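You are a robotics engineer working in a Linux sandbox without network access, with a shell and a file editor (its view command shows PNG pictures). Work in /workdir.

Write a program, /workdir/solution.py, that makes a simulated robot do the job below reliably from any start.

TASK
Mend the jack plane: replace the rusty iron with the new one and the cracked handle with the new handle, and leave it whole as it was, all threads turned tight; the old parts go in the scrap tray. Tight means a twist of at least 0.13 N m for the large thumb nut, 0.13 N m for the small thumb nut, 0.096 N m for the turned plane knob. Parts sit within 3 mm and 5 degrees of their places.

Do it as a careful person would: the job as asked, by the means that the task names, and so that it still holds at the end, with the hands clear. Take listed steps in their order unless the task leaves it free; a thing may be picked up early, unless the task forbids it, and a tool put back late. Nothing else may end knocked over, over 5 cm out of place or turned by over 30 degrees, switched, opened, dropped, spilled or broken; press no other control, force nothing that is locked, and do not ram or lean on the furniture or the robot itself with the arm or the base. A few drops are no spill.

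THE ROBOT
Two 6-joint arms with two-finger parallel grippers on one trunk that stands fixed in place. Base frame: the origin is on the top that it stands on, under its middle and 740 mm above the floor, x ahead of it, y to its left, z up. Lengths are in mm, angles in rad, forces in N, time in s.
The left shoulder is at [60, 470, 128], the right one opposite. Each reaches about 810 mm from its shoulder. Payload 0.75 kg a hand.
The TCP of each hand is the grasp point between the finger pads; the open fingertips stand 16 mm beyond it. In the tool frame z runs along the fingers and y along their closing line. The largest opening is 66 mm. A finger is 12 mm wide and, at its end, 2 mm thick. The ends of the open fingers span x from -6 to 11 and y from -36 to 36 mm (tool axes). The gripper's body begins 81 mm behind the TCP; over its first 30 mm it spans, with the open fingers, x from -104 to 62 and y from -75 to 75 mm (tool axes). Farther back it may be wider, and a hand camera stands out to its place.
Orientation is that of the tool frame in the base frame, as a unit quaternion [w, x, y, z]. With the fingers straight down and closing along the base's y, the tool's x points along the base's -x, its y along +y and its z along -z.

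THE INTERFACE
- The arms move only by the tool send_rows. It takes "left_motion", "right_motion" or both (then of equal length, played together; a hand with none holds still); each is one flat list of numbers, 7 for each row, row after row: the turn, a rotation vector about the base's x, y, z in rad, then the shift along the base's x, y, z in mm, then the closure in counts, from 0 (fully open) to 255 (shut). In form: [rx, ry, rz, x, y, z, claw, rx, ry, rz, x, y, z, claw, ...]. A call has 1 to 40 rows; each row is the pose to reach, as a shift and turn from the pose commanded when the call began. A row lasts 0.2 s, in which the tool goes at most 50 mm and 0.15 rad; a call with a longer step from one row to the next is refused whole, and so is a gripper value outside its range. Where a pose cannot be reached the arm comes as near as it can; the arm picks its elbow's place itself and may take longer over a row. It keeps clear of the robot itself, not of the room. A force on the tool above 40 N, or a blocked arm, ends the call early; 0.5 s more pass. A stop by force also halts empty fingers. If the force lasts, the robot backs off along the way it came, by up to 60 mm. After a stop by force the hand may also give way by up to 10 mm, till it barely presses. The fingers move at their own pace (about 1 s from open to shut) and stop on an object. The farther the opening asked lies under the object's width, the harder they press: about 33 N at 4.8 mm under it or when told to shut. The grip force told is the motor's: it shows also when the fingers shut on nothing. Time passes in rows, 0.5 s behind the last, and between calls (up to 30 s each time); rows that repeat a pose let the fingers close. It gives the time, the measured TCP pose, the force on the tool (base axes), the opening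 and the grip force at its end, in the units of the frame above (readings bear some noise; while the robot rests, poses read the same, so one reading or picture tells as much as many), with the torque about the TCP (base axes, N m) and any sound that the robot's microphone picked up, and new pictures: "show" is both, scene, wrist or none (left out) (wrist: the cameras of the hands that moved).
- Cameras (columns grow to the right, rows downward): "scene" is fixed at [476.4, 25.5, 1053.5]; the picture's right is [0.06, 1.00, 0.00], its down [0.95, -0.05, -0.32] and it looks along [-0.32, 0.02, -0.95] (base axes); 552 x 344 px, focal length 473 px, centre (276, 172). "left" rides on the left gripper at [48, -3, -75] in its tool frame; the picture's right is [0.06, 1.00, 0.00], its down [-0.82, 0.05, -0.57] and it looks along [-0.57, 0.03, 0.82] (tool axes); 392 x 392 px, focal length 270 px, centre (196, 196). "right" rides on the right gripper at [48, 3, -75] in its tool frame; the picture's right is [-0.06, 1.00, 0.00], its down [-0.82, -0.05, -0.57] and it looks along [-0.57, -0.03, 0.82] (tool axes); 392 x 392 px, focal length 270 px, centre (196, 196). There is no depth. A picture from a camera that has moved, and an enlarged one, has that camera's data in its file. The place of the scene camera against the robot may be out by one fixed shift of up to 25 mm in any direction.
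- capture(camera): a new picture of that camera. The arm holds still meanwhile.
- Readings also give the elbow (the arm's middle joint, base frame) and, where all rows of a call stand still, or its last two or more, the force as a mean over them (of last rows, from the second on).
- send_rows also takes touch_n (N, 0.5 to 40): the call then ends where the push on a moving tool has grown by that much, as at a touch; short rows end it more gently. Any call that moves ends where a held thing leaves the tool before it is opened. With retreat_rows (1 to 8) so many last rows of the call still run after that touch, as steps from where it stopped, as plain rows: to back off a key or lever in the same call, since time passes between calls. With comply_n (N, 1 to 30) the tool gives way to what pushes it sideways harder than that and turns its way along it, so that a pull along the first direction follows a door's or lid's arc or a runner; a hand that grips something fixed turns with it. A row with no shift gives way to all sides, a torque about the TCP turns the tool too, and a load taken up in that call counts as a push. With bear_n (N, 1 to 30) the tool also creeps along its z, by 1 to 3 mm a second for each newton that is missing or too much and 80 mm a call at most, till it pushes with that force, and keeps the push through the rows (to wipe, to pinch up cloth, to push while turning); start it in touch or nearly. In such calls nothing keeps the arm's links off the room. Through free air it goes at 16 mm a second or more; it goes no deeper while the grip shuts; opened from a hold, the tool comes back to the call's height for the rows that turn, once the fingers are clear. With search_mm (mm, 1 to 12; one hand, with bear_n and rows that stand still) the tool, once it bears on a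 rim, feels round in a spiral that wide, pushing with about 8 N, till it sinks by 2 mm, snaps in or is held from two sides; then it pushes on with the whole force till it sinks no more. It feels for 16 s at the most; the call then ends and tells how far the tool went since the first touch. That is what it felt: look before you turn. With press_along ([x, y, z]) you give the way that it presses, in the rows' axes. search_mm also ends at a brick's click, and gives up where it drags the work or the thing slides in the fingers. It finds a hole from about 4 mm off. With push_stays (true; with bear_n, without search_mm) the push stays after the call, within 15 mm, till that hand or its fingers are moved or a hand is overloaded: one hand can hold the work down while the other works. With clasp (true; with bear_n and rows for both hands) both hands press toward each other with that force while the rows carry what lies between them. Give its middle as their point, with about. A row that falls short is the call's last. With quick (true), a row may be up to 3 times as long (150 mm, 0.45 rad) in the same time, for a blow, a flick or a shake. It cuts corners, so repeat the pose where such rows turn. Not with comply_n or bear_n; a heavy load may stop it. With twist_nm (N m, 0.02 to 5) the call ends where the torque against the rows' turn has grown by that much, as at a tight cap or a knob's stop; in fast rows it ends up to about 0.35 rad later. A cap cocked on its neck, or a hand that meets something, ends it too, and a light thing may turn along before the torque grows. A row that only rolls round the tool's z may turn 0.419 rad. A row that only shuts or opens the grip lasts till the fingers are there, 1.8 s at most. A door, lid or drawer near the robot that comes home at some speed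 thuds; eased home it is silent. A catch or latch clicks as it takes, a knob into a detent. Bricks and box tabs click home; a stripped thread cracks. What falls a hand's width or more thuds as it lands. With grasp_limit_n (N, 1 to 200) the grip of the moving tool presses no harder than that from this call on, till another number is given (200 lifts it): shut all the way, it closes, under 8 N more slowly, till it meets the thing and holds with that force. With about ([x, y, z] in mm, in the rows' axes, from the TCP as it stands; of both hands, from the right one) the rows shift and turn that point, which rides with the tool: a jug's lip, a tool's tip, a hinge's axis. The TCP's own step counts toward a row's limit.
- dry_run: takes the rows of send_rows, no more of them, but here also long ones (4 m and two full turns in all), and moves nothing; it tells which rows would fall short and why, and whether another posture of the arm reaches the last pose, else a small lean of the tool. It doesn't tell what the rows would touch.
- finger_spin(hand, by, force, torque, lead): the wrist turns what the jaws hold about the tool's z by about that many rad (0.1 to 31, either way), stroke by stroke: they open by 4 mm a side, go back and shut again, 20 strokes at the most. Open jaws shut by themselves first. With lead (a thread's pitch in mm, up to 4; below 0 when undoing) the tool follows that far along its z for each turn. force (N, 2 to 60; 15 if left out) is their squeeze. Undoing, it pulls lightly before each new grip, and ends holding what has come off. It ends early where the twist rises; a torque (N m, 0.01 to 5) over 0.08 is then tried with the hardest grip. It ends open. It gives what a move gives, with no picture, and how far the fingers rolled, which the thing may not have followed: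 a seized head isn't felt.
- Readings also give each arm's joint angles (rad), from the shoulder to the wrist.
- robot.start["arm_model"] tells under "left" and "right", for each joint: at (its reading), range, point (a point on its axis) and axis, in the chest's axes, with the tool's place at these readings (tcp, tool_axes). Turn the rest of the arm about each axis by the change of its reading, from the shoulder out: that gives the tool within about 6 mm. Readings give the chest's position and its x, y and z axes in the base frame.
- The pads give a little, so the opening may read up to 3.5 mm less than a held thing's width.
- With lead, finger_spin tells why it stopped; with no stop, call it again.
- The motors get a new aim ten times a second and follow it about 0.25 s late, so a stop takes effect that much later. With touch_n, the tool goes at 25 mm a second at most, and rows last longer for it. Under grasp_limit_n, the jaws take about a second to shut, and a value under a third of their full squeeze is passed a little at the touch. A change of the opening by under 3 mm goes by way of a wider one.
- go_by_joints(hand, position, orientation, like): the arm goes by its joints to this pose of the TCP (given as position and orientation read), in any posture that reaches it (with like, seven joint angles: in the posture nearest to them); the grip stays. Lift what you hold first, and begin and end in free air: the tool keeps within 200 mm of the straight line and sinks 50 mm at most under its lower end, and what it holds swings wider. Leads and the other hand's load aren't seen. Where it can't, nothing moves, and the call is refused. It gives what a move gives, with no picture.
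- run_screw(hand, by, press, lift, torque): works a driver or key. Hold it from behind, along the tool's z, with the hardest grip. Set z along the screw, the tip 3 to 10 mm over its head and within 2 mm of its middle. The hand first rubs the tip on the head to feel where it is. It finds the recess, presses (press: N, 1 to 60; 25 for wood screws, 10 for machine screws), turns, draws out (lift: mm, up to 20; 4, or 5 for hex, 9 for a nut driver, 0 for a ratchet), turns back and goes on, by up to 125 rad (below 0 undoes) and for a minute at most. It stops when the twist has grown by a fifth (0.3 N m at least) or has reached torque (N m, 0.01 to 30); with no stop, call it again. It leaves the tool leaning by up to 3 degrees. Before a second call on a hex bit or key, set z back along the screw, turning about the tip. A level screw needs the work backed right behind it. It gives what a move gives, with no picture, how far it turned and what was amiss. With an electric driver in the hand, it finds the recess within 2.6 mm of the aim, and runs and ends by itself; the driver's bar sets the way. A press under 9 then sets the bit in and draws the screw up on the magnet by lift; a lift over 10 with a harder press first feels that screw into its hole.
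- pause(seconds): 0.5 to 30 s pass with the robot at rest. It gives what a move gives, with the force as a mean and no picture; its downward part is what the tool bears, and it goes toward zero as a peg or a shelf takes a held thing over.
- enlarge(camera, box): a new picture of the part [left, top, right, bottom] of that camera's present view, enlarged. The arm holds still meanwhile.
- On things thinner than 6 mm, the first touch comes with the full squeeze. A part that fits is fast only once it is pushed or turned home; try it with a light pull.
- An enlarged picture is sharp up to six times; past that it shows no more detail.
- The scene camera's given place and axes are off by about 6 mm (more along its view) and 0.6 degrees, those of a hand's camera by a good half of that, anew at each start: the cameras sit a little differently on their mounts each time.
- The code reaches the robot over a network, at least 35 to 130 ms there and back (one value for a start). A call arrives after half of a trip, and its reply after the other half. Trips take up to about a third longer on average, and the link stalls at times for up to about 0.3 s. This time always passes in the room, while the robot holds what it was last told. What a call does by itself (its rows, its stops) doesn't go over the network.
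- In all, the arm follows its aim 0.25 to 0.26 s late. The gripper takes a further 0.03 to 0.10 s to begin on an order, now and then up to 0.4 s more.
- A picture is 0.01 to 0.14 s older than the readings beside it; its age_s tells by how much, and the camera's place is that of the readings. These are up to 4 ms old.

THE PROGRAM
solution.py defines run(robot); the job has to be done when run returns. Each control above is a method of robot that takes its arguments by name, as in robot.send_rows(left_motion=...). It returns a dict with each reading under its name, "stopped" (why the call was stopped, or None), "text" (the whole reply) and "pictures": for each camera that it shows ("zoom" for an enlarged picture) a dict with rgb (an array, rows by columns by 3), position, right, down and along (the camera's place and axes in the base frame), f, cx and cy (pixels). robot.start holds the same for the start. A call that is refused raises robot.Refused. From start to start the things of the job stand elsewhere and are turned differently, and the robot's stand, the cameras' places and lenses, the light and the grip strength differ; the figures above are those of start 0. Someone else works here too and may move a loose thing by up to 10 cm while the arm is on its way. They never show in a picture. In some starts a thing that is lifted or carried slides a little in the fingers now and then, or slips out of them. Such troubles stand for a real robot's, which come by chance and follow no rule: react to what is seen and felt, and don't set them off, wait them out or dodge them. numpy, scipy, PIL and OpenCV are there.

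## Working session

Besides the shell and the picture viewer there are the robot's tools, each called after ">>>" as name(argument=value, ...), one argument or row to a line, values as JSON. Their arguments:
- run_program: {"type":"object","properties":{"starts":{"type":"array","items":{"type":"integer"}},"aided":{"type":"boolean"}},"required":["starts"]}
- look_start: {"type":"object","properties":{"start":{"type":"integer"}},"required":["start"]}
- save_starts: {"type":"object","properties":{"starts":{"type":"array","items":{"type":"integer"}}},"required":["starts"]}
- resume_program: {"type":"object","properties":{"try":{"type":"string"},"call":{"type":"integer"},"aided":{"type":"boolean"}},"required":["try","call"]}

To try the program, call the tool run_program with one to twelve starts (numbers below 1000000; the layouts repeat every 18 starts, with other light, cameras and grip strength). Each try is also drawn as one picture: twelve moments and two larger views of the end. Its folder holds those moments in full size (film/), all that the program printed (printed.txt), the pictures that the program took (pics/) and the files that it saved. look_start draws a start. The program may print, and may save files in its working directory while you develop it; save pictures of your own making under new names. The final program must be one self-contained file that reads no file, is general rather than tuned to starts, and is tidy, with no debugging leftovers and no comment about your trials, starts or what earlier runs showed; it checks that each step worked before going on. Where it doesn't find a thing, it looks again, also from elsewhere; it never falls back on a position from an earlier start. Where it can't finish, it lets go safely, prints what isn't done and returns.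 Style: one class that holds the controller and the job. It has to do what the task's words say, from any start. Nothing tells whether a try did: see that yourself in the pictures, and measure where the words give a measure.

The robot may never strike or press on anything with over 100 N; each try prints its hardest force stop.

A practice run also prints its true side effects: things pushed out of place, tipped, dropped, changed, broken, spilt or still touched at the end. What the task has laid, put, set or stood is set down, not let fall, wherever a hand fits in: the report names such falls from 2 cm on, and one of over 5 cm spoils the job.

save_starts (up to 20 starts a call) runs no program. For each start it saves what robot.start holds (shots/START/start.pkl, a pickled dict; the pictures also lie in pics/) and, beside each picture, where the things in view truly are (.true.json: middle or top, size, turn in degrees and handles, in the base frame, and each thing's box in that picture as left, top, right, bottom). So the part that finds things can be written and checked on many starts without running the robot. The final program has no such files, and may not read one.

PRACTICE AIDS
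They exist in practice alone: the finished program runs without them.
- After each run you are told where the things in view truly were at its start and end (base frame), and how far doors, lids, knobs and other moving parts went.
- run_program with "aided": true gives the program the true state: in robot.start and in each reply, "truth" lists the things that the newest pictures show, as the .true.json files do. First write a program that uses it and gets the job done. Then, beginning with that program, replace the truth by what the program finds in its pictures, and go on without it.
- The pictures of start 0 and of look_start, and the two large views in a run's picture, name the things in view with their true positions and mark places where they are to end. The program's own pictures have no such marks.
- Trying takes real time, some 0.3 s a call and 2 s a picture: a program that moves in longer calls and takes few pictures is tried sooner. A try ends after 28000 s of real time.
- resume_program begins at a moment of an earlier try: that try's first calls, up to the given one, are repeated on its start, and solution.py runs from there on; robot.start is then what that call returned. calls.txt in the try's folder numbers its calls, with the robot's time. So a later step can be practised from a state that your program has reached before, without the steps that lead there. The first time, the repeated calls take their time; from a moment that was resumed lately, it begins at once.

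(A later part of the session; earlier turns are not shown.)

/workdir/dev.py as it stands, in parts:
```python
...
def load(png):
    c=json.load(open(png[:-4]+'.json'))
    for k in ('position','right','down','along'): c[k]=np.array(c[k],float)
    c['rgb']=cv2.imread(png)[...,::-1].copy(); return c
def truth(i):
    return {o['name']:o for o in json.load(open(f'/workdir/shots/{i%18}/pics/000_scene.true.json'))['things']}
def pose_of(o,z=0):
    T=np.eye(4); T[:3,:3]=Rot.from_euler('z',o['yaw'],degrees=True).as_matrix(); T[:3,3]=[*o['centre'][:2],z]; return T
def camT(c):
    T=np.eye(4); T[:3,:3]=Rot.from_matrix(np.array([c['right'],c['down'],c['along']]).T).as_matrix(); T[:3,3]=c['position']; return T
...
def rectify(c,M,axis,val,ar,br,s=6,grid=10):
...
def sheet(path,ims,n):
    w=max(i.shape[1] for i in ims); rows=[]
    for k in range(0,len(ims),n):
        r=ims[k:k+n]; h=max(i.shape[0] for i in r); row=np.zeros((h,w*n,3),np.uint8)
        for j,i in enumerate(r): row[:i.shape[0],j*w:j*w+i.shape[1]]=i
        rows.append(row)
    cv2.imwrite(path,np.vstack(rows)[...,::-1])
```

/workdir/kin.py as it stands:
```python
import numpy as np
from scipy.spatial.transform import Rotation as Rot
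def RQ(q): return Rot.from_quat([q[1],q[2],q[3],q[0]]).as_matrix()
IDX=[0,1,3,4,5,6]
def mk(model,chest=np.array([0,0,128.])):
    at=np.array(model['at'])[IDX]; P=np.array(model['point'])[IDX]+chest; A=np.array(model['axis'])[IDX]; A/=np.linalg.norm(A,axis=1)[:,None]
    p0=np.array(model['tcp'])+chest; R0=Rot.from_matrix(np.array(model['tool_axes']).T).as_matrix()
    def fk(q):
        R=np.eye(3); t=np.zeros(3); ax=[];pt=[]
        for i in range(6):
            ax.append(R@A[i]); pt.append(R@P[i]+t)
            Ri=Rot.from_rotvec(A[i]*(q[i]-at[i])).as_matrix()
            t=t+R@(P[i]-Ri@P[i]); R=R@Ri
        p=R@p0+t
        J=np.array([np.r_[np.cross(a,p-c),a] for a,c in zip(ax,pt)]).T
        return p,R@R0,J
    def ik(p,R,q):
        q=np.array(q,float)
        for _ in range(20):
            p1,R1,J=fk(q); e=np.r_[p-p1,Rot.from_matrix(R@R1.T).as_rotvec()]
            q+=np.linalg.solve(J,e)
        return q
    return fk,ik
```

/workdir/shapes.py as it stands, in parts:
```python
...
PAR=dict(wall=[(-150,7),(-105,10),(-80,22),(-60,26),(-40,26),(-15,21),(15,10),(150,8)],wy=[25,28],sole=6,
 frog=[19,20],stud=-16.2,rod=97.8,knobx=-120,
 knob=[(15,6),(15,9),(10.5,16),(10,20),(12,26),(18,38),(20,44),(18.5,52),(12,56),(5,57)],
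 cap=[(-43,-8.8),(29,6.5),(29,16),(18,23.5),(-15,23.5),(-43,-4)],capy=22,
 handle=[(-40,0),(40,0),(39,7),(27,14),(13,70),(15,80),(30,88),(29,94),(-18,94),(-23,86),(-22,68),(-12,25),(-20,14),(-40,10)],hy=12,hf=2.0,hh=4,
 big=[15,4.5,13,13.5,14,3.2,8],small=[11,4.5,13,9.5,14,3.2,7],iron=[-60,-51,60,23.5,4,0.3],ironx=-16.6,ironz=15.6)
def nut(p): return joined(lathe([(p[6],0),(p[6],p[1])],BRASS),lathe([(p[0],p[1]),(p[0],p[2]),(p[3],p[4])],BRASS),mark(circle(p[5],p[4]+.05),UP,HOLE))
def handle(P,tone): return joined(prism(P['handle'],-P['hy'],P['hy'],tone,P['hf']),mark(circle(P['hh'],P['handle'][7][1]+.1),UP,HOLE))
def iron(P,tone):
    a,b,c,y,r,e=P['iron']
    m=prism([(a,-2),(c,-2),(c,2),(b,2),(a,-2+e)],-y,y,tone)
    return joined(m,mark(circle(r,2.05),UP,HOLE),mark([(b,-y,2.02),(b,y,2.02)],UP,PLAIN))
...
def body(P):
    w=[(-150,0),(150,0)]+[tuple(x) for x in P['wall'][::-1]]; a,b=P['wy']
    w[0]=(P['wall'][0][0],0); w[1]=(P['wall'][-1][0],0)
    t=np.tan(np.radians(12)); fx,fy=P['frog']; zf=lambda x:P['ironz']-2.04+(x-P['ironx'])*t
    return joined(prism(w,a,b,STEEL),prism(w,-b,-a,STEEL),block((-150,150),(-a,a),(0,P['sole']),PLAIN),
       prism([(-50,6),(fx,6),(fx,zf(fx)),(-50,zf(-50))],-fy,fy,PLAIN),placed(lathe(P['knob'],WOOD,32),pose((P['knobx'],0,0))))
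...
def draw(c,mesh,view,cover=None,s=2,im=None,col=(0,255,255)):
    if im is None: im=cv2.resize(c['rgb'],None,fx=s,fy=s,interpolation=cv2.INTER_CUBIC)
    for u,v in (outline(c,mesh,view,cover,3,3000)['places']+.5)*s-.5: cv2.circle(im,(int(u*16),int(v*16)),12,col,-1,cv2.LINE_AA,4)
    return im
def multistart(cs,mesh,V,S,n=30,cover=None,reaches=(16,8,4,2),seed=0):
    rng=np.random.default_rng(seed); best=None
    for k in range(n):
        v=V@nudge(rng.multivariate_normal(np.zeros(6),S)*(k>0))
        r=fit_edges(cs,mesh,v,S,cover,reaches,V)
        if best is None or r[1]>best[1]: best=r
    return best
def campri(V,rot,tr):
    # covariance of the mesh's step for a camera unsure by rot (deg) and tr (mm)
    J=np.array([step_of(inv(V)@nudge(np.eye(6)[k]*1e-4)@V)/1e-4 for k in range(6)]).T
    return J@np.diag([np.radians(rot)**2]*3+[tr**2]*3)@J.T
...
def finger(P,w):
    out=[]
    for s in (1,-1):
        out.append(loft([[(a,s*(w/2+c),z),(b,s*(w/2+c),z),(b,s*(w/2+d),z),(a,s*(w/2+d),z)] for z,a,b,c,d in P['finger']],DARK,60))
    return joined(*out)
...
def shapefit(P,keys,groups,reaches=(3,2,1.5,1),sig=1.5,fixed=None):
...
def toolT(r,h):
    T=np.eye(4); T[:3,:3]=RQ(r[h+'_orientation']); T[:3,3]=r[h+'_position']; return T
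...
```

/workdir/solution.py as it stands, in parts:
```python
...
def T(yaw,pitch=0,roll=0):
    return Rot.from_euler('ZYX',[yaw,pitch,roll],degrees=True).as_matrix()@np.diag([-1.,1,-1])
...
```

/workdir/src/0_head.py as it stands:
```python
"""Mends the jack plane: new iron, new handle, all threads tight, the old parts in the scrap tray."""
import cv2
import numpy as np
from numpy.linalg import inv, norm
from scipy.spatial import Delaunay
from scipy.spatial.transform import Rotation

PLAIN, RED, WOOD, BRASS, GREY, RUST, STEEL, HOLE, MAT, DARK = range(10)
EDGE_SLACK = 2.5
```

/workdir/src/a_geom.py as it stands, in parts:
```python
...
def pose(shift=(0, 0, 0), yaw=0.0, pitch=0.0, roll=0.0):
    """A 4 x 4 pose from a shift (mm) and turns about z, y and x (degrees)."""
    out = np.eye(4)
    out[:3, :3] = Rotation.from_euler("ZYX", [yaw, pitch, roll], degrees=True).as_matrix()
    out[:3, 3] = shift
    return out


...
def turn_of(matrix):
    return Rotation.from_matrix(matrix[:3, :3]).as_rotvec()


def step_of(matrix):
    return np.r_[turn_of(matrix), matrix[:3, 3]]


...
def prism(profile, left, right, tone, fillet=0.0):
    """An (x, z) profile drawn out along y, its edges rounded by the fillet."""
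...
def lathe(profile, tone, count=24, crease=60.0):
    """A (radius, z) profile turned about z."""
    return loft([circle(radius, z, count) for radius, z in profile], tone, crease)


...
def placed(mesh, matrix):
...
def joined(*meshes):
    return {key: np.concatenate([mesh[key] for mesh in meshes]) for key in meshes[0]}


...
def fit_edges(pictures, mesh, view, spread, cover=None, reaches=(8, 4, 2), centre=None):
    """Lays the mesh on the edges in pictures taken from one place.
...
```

```bash
cd /workdir; cat > /tmp/a.py <<'E'
import sys; sys.path.insert(0,'/workdir')
from shapes import *
_,FV=pickle.load(open('fing.pkl','rb')); A,R=pickle.load(open('hv.pkl','rb')); print(list(R[0][0][0].keys()))
R2=[]
for (k,i,h),out in zip(A,R):
    M,L=pickle.load(open(f'runs/009_start{i}/log.pkl','rb')); l=[x for x in L if x[0]==h][6:]
    Tp=pose_of(truth(i)['jack plane']); print(i,h); o2=[]
    for (c,v,sh,cov),(_,r,_) in zip(out,l):
        p=c['pictures'][h]; mt=step_of(inv(toolT(r,h))@camT(p)); nom=pickle.load(open('mount.pkl','rb'))[h]
        tool=Tp@inv(v)@FV[k]; rd=camT(p)@inv(nom); o2.append((r,p,v,sh,cov))
        if k in(0,3): print(round(sh,2),np.round(r[h+'_joint angles'],1)[IDX],'dp',(tool[:3,3]-rd[:3,3]).round(1),'dw base',np.degrees(turn_of(tool@inv(rd))).round(1),'tool',np.degrees(turn_of(inv(rd)@tool)).round(1),mt[3:].round(1))
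    R2.append((M[h],o2))
pickle.dump((A,R2),open('hv2.pkl','wb'))
E
time python3 /tmp/a.py
```

```text
['stopped', 'text', 'taken', 'truth', 'pictures']
2 left
0.96 [ 1.4 -0.1  1.6  0.   1.6  0.2] dp [3.1 7.4 4.6] dw base [-0.1  1.9  3.7] tool [ 1.9  0.6 -3.6] [ 47.   -4.1 -74.9]
0.95 [ 1.4 -0.1  1.9  0.   1.4  0.2] dp [2.7 5.2 4.3] dw base [-0.1  2.1  3.9] tool [ 2.   0.7 -3.9] [ 47.3  -3.9 -74.4]
0.94 [1.4 0.  1.7 0.  1.4 0.2] dp [2.3 5.2 5.4] dw base [0.  2.1 4. ] tool [ 2.   0.8 -3.9] [ 46.4  -3.7 -75.1]
0.93 [1.3 0.  1.7 0.  1.4 0.1] dp [1.7 4.4 4.6] dw base [-0.1  1.9  3.9] tool [ 1.9  0.6 -3.8] [ 47.2  -3.2 -74.7]
0.93 [1.4 0.2 1.5 0.  1.4 0.2] dp [2.5 5.  6. ] dw base [-0.   2.1  3.9] tool [ 2.1  0.8 -3.8] [ 46.9  -4.2 -74.9]
0.9 [1.4 0.4 1.5 0.  1.4 0.1] dp [1.8 3.9 6.6] dw base [0.2 2.4 4. ] tool [ 2.2  1.  -3.9] [ 46.5  -3.4 -74.5]
0.85 [1.3 0.4 1.4 0.  1.3 0.1] dp [1.1 3.9 6.6] dw base [0.2 2.2 4. ] tool [ 2.1  1.  -4. ] [ 46.5  -3.7 -74.6]
0.87 [ 1.3  0.4  1.3 -0.   1.4  0.7] dp [3.  4.1 6.5] dw base [0.1 2.4 4. ] tool [ 1.6  2.1 -3.8] [ 47.9  -4.2 -75.5]
0.84 [1.3 0.4 1.3 0.  1.4 1.1] dp [3.1 4.4 6.1] dw base [0.1 2.4 3.9] tool [ 0.4  2.5 -3.8] [ 48.4  -3.8 -74.9]
0.88 [ 1.3  0.4  1.3  0.   1.4 -0.4] dp [0.7 3.7 6.9] dw base [0.4 1.6 4. ] tool [ 1.8  0.1 -3.9] [ 47.   -3.3 -75. ]
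0.87 [ 1.2  0.2  1.6 -0.   1.4 -1. ] dp [0.4 3.7 3.5] dw base [-0.3  1.9  4.1] tool [ 1.4 -1.6 -4.1] [ 47.2  -2.9 -75.2]
0.87 [ 1.2  0.2  1.5 -0.   1.4 -1.6] dp [0.1 4.4 4.1] dw base [-0.1  1.8  3.9] tool [ 0.6 -1.9 -3.8] [ 47.3  -1.8 -75.5]
0.92 [1.3 0.4 1.3 0.  1.8 0.1] dp [2.4 5.1 7.5] dw base [0.5 0.8 3.5] tool [ 1.8  0.8 -3.1] [ 47.6  -4.  -75.6]
0.97 [ 1.4 -0.   1.9 -0.1  1.   0.2] dp [3.1 4.7 4.8] dw base [-0.4  3.2  3.9] tool [ 1.8  0.9 -4.7] [ 47.4  -3.8 -74.8]
0.92 [ 1.4  0.2  1.6 -0.3  1.5  0.3] dp [2.9 5.2 4.9] dw base [-0.9  1.5  4.2] tool [ 1.8  1.1 -4. ] [ 47.   -3.3 -75.7]
0.9 [ 1.2  0.2  1.7  0.3  1.4 -0.1] dp [1.6 3.8 7.9] dw base [1.1 2.4 3.3] tool [ 2.   0.7 -3.6] [ 47.1  -3.8 -74.7]
0.95 [ 1.4 -0.1  1.9  0.   1.4  0.2] dp [2.4 5.  4.5] dw base [-0.  2.  4.] tool [ 2.   0.7 -3.9] [ 47.5  -3.4 -75.2]
2 right
10 left
10 right
0.94 [ 1.3  0.1  1.3  0.   1.7 -0.2] dp [-2.5  6.   1.8] dw base [ 1.  -0.5  0.1] tool [ 0.5 -1.1 -0.1] [ 48.    2.9 -74.3]
0.91 [ 1.3  0.2  1.6  0.   1.4 -0.2] dp [-3.   7.1  1.3] dw base [ 1.  -0.5  0.3] tool [ 0.5 -1.  -0.3] [ 48.5   2.8 -73.9]
0.91 [ 1.3  0.3  1.4 -0.   1.5 -0.2] dp [-3.2  6.7  0.9] dw base [ 1.  -0.5  0.3] tool [ 0.5 -1.1 -0.3] [ 48.4   2.7 -74.5]
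0.91 [ 1.3  0.3  1.4 -0.   1.5 -0.3] dp [-2.8  6.8  1.2] dw base [ 0.8 -0.8  0.3] tool [ 0.7 -0.9 -0.3] [ 48.6   2.5 -74.2]
0.89 [ 1.4  0.5  1.1 -0.   1.6 -0.2] dp [-3.1  6.2  0.1] dw base [ 1.4 -0.6  0.2] tool [ 0.5 -1.4 -0.2] [ 47.9   2.8 -74.3]
0.9 [ 1.4  0.6  1.  -0.   1.5 -0.2] dp [-3.   6.2  0.3] dw base [ 1.4 -0.5  0.3] tool [ 0.5 -1.4 -0.2] [ 47.8   3.  -74.2]
0.9 [ 1.4  0.7  0.9 -0.   1.5 -0.2] dp [-3.1  6.4  0.8] dw base [ 1.3 -0.5  0.2] tool [ 0.4 -1.3 -0.2] [ 47.9   3.  -74. ]
0.86 [1.4 0.7 0.8 0.  1.7 0.4] dp [-2.   5.8  0.1] dw base [ 1.7 -0.3  0.4] tool [-0.6 -1.6 -0.4] [ 48.2   2.6 -74.5]
0.86 [1.3 0.8 0.7 0.  1.7 0.9] dp [-1.2  4.7 -0. ] dw base [ 1.9 -0.2  0.2] tool [-1.6 -1.1 -0.2] [ 48.    2.5 -74.6]
0.85 [ 1.4  0.8  0.7  0.   1.7 -0.7] dp [-3.4  6.   0.5] dw base [ 1.2 -0.7  0.2] tool [ 1.1 -0.8 -0.1] [ 48.3   3.2 -74.5]
0.81 [ 1.2  0.6  1.1  0.   1.5 -1.3] dp [-2.9  6.4 -0.1] dw base [ 0.9 -0.7  0.4] tool [ 1.2  0.1 -0.4] [ 48.4   3.7 -74.1]
0.86 [ 1.2  0.6  1.   0.   1.6 -1.9] dp [-2.8  5.2 -0.4] dw base [ 0.9 -0.8  0.3] tool [ 0.9  0.7 -0.3] [ 47.9   3.3 -74.7]
0.87 [ 1.4  0.7  0.8 -0.1  2.  -0.2] dp [-3.1  5.9 -2. ] dw base [ 1.4 -0.3  0.1] tool [ 0.3 -1.4 -0. ] [ 48.4   2.8 -74.5]
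0.88 [ 1.3  0.2  1.6  0.1  1.  -0.2] dp [-3.1  6.4  1.4] dw base [ 1.4 -0.8  0.3] tool [ 0.6 -1.5 -0.5] [ 48.8   2.9 -74.5]
0.94 [ 1.4  0.4  1.3 -0.3  1.4 -0.1] dp [-3.   6.4  1.2] dw base [ 1.2 -0.4  0.7] tool [ 0.3 -1.4 -0.2] [ 48.3   3.3 -74.2]
0.92 [ 1.2  0.5  1.2  0.3  1.6 -0.3] dp [-3.   5.7 -1.2] dw base [ 1.3 -0.9 -0.2] tool [ 0.8 -1.3 -0.3] [ 48.4   2.7 -74.3]
0.88 [ 1.3  0.2  1.6  0.   1.4 -0.2] dp [-3.2  6.9  1.3] dw base [ 0.9 -0.6  0.3] tool [ 0.5 -1.  -0.3] [ 49.    2.7 -74. ]
real	0m0.704s
user	0m0.697s
sys	0m0.178s
```

```bash
cd /workdir; cat >> shapes.py <<'E'
PAR['cap']=[(-43,-8.8),(29,6.5),(29,16),(18,23.5),(-15,23.5),(-32,10),(-43,-4)]
def cap(P):
    m=prism(P['cap'],-P['capy'],P['capy'],RED); m['sharp'][:]=True; return m
PAR['frog']=[19,22]; PAR['capz']=17.8; PAR['nz']=[43,100]; PAR['mouth']=[-84,-81]
def plane(P):
    return joined(body(P),placed(iron(P,RUST),pose((P['ironx'],0,P['ironz']),0,-12)),placed(cap(P),pose((P['stud'],0,17.8))),
      placed(nut(P['big']),pose((P['stud'],0,P['nz'][0]))),placed(handle(P,GREY),pose((P['rod'],0,6))),placed(nut(P['small']),pose((P['rod'],0,P['nz'][1]))))
E
cat > /tmp/a.py <<'E'
import sys; sys.path.insert(0,'/workdir')
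from shapes import *
_,FV=pickle.load(open('fing.pkl','rb')); A,R=pickle.load(open('hv2.pkl','rb'))
G=[]
for (k,i,h),(M,o) in zip(A,R):
    cover=placed(finger(PAR,66),FV[k])
    for r,p,v,sh,cov in o: G.append(dict(pics=[(p,plane,cover)],V=v,V0=v,S=campri(v,2,5)))
n=len(G)
for fs,v in pickle.load(open('views0.pkl','rb')): G.append(dict(pics=[(load(f),plane,None) for f in fs[1:]],V=v,V0=v,S=campri(v,.6,8)))
keys=['wall','wy','sole','frog','stud','rod','knobx','knob','cap','capy','handle','hy','hf','hh','big','small','iron','ironx','ironz']
fx={k:np.zeros(np.shape(PAR[k])) for k in keys}
fx['wall'][0,0]=fx['wall'][-1,0]=1; fx['knob'][:,1]=1; fx['knob'][-1,1]=0; fx['handle'][:2,1]=1; fx['iron'][[1,4,5]]=1
P,sd=shapefit(PAR,keys,G,(3,2.5,2,1.5,1.5),1.5,fx)
for k in keys: print(k,P[k],'sd',np.round(np.max(sd[k]),2))
pickle.dump((P,[g['V'] for g in G]),open('sf.pkl','wb'))
E
time python3 /tmp/a.py
```

```text
reach 3 found 0.916
reach 2.5 found 0.912
reach 2 found 0.909
reach 1.5 found 0.907
reach 1.5 found 0.907
wall [[-150.0, 7.11], [-105.44, 10.13], [-80.57, 22.12], [-60.15, 26.3], [-41.06, 26.29], [-14.62, 21.06], [13.27, 10.33], [150.0, 7.58]] sd 0.78
wy [24.56, 28.04] sd 0.01
sole 5.53 sd 0.06
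frog [20.31, 24.48] sd 0.1
stud -16.4 sd 0.06
rod 97.68 sd 0.08
knobx -120.39 sd 0.06
knob [[14.02, 6.0], [13.93, 9.0], [10.09, 16.0], [9.28, 20.0], [10.96, 26.0], [18.71, 38.0], [20.15, 44.0], [17.53, 52.0], [10.73, 56.0], [5.0, 57.0]] sd 1.5
cap [[-42.66, -9.61], [29.72, 6.53], [30.1, 16.77], [17.85, 24.18], [-14.5, 24.45], [-29.9, 11.32], [-42.8, -6.26]] sd 0.28
capy 21.84 sd 0.02
handle [[-39.36, 0.0], [39.01, 0.0], [40.1, 7.96], [28.49, 15.8], [14.45, 71.37], [15.83, 79.56], [28.09, 87.18], [29.09, 93.35], [-17.15, 94.14], [-23.15, 85.77], [-21.92, 68.42], [-11.71, 25.69], [-19.5, 15.14], [-38.98, 11.63]] sd 1.05
hy 11.92 sd 0.03
hf 1.13 sd 0.12
hh 4.0 sd 1.5
big [14.75, 3.97, 12.81, 14.07, 13.37, 3.09, 9.17] sd 0.26
small [10.96, 4.53, 12.23, 10.2, 13.63, 3.15, 8.21] sd 0.2
iron [-59.93, -51.0, 60.42, 23.96, 4.0, 0.3] sd 1.48
ironx -17.25 sd 0.05
ironz 15.38 sd 0.04
real	0m25.746s
user	0m36.309s
sys	0m3.750s
```

```bash
cd /workdir; cat >> shapes.py <<'E'
PAR.update(pickle.load(open('/workdir/sf.pkl','rb'))[0])
E
cat > /tmp/a.py <<'E'
import sys; sys.path.insert(0,'/workdir')
from shapes import *
_,FV=pickle.load(open('fing.pkl','rb')); A,R=pickle.load(open('hv2.pkl','rb')); _,VS=pickle.load(open('sf.pkl','rb')); mount=pickle.load(open('mount.pkl','rb'))
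m=plane(PAR); n=0
def adj(T):
    R,p=T[:3,:3],T[:3,3]; X=np.zeros((6,6)); X[:3,:3]=X[3:,3:]=R; X[3:,:3]=np.cross(p,R.T).T; return X
for (k,i,h),(M,o) in zip(A,R):
    fk,ik=mk(M); Tp=pose_of(truth(i)['jack plane']); rows=[]; cover=placed(finger(PAR,66),FV[k]); Js=[];ys=[];Ws=[]
    for r,p,v,sh,cov in o:
        v,sh,cov=fit_edges([p],m,VS[n],campri(v,2,5),cover,(2,1.5)); n+=1
        rd=camT(p)@inv(mount[h]); tool=Tp@inv(v)@FV[k]
        q=ik(rd[:3,3],rd[:3,:3],np.array(r[h+'_joint angles'])[IDX]); J=fk(q)[2]; J=np.r_[J[3:],J[:3]]
        y=np.r_[turn_of(tool@inv(rd)),tool[:3,3]-rd[:3,3]]
        Rr=rd[:3,:3]; B=np.zeros((6,6)); B[:3,:3]=B[3:,3:]=Rr
        base=adj(pose(-rd[:3,3]+[150,0,0]))
        grav=J*(J[5]/400)[None,:]
        # covariance of the tool pose in base axes
        X=B@adj(inv(FV[k])@v); C=X@cov@X.T
        Js.append(dict(j=J*.03,tr=B[:,:3]*.01,tt=B[:,3:]*1.,b=base*np.array([.002,.002,.01,3,3,1]),g=grav*.01,sc=J*(q-[1.3,.3,1.4,0,1.5,0])*.005,s=J*np.sin(q)*.005,c=J*np.cos(q)*.005)); ys.append(y); Ws.append(C+np.diag([1e-6]*3+[.04]*3))
    print(i,h,'meas sd',np.degrees(np.sqrt(np.diag(np.mean(Ws,0)))[:3]),np.sqrt(np.diag(np.mean(Ws,0)))[3:])
    for ks in (['j','b'],['j','b','tr','tt'],['j','b','tr','tt','g'],['j','b','tr','tt','g','s','c']):
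        F=[np.hstack([j[a] for a in ks]) for j in Js]; H=np.eye(F[0].shape[1])+sum(f.T@inv(W)@f for f,W in zip(F,Ws)); x=inv(H)@sum(f.T@inv(W)@y for f,W,y in zip(F,Ws,ys))
        res=np.array([y-f@x for f,y in zip(F,ys)]); print('  ',ks,np.degrees(res[:,:3].std(0)),res[:,3:].std(0),'chi',np.mean([e@inv(W)@e for e,W in zip(res,Ws)]).round(1))
        if len(ks)==5: print('      ',x[:6]*30,'b',x[6:12],'t',x[12:18],'g',x[18:24]*10)
E
time python3 /tmp/a.py
```

```text
2 left meas sd [0.16 0.18 0.1 ] [0.44 0.38 0.52]
   ['j', 'b'] [0.1  0.15 0.05] [0.61 0.31 0.31] chi 8.2
   ['j', 'b', 'tr', 'tt'] [0.08 0.14 0.05] [0.32 0.21 0.34] chi 3.4
   ['j', 'b', 'tr', 'tt', 'g'] [0.08 0.15 0.05] [0.33 0.2  0.3 ] chi 3.2
       [-6.96 -9.6  -6.84 23.62 24.25 61.99] b [-1.2   4.18 -1.19  0.68  0.66 -0.21] t [ 0.41 -0.07 -0.69 -1.11 -0.03  0.52] g [ 0.    0.89 -2.03 -2.97  6.42  0.01]
   ['j', 'b', 'tr', 'tt', 'g', 's', 'c'] [0.07 0.14 0.05] [0.33 0.18 0.26] chi 2.9
2 right meas sd [0.23 0.22 0.1 ] [0.61 0.63 0.6 ]
   ['j', 'b'] [0.11 0.1  0.06] [0.53 0.39 0.5 ] chi 5.9
   ['j', 'b', 'tr', 'tt'] [0.1  0.11 0.06] [0.33 0.3  0.38] chi 2.1
   ['j', 'b', 'tr', 'tt', 'g'] [0.1  0.11 0.06] [0.32 0.3  0.38] chi 2.1
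       [-12.24  -6.2   -4.19  53.08 -12.58 -39.51] b [ 1.27  1.93 -1.26 -0.94 -1.15 -0.56] t [-0.05  0.08 -0.44 -1.14 -0.03  0.8 ] g [ 0.    0.11  0.95  1.82  1.28 -0.01]
   ['j', 'b', 'tr', 'tt', 'g', 's', 'c'] [0.1  0.11 0.05] [0.32 0.27 0.37] chi 1.9
10 left meas sd [0.18 0.18 0.11] [0.43 0.42 0.55]
   ['j', 'b'] [0.08 0.22 0.08] [0.45 0.34 0.4 ] chi 6.7
   ['j', 'b', 'tr', 'tt'] [0.07 0.2  0.07] [0.38 0.28 0.42] chi 4.0
   ['j', 'b', 'tr', 'tt', 'g'] [0.09 0.18 0.07] [0.32 0.33 0.35] chi 3.1
       [ 24.16  -8.95   6.2  -81.62   2.34  61.79] b [ 1.1  -0.98 -0.72  0.49 -1.06  0.4 ] t [ 0.11  0.28 -0.69 -0.23 -0.2  -1.16] g [  0.    -7.03  -7.3  -12.73   3.43  -0.  ]
   ['j', 'b', 'tr', 'tt', 'g', 's', 'c'] [0.09 0.17 0.04] [0.32 0.22 0.38] chi 2.5
10 right meas sd [0.23 0.21 0.1 ] [0.58 0.61 0.6 ]
   ['j', 'b'] [0.12 0.12 0.05] [0.56 0.37 0.38] chi 4.6
   ['j', 'b', 'tr', 'tt'] [0.09 0.12 0.05] [0.32 0.33 0.29] chi 1.9
   ['j', 'b', 'tr', 'tt', 'g'] [0.09 0.11 0.04] [0.32 0.3  0.29] chi 1.8
       [  8.49  -4.46   2.89  -9.   -23.93  -5.46] b [ 0.69  0.81 -1.09 -0.74  0.11 -0.49] t [-0.34  0.23 -0.06 -1.1  -0.19  0.58] g [ 0.   -1.57  3.71 -0.99 -3.2   0.  ]
   ['j', 'b', 'tr', 'tt', 'g', 's', 'c'] [0.08 0.11 0.04] [0.31 0.29 0.27] chi 1.6
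real	0m4.846s
user	0m7.551s
sys	0m1.587s
```

```bash
cd /workdir
cat > /tmp/a.py <<'E'
import sys; sys.path.insert(0,'/workdir')
from shapes import *
L=pickle.load(open('runs/005_start0/log.pkl','rb'))
for h,p,R,r in L:
    if r.get('pictures'): s=step_of(inv(toolT(r,h))@camT(r['pictures'][h])); print((s[:3]*1000).round(1),s[3:])
for i in (0,1,2,18,36):
    s=pickle.load(open(f'shots/{i}/start.pkl','rb')); h='left'; print(i,step_of(inv(toolT(s,h))@camT(s['pictures'][h])), s['chest position'])
# post: draw guess
ims=[]
for i in (6,18,53,8,70,25):
    c=load(f'shots/{i}/pics/000_scene.png'); V=inv(camT(c))
    m=joined(lathe([(44,0),(44,45)],0),lathe([(36,45),(30,110)],0),placed(lathe([(17,0),(17,900)],0),pose((0,0,100),0,-8)),*[placed(joined(lathe([(95,0),(95,12)],0,8),lathe([(58,12),(58,80)],0)),pose((60,y,0),22.5)) for y in (470,-470)])
    ims.append(draw(c,m,V,s=1))
sheet('pics/m.png',ims,3)
E
python3 /tmp/a.py
```

```text
[-488.2 -459.8 1459.1] [ 47.4   -4.3  -75.52]
[-489.4 -460.5 1459. ] [ 48.26  -4.2  -75.18]
[-489.1 -461.2 1458.7] [ 46.59  -3.05 -75.25]
[-489.7 -460.4 1457.2] [ 47.2   -3.87 -75.2 ]
[-491.  -460.3 1459. ] [ 47.57  -4.33 -75.55]
[-491.5 -459.6 1459.3] [ 48.84  -3.89 -75.53]
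[-490.5 -462.  1459.2] [ 49.62  -2.73 -75.14]
[-489.5 -461.9 1458.3] [ 49.43  -2.91 -75.28]
[-489.2 -462.  1459.5] [ 49.48  -2.97 -75.08]
0 [ -0.49  -0.46   1.46  47.76  -4.25 -75.22] [-0.1, 0.0, 128.0]
1 [ -0.49  -0.46   1.46  47.85  -1.5  -75.33] [0.1, 0.1, 128.0]
2 [ -0.49  -0.46   1.46  48.25  -3.65 -75.15] [0.1, -0.0, 128.2]
18 [ -0.49  -0.46   1.46  47.89  -3.59 -74.87] [0.0, -0.1, 128.1]
36 [ -0.49  -0.46   1.46  48.8   -3.45 -74.95] [0.0, 0.2, 128.1]
```

View /workdir/pics/m.png

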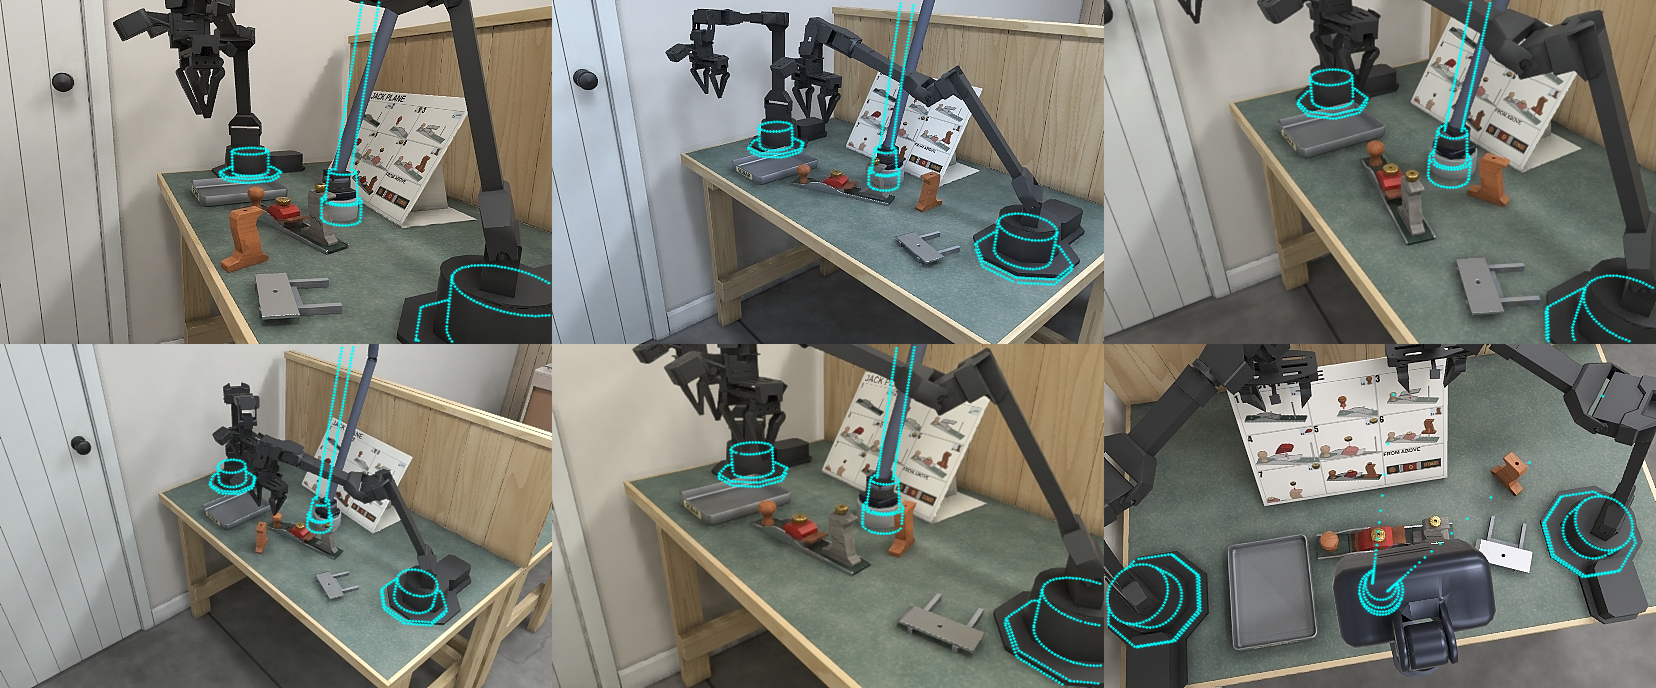

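```bash
cd /workdir
cat > /tmp/a.py <<'E'
import sys; sys.path.insert(0,'/workdir')
from shapes import *
Z=[];ims=[]
for d,i,k,kt in (('003_start0',0,5,6),('004_start6',6,1,None),('004_start18',18,1,None),('004_start12',12,1,None)):
    fs=sorted(glob.glob(f'runs/{d}/pics/*zoom.png')); c=load(fs[k])
    v0=[v for f,v in pickle.load(open('views0.pkl','rb')) if d in f[0]][0]; W=v0@inv(pose_of(truth(i)['jack plane']))
    V=W@pose_of(truth(i)['new iron'],14); m=iron(PAR,STEEL)
    v,sh,_=multistart([c],m,V,np.diag([1e-6,1e-6,3e-4,9,9,.25]),20); print(sh)
    if i==0:
        ims.append(rectify(c,v,'z',-2,(-70,70),(-35,95),4)); c=load(fs[kt]); ims.append(rectify(c,W@pose_of(truth(i)['scrap tray']),'z',28,(-100,100),(-120,120),2.4,20))
    if i==18: ims.append(rectify(c,v,'y',-23.5,(-70,70),(-25,25),4))
    if i==6: ims.append(rectify(c,v,'x',39,(-40,100),(-25,25),4))
sheet('pics/m.png',ims,2)
E
python3 /tmp/a.py
```

```text
0.8161290322580645
0.875
0.9498327759197325
0.6815642458100558
```

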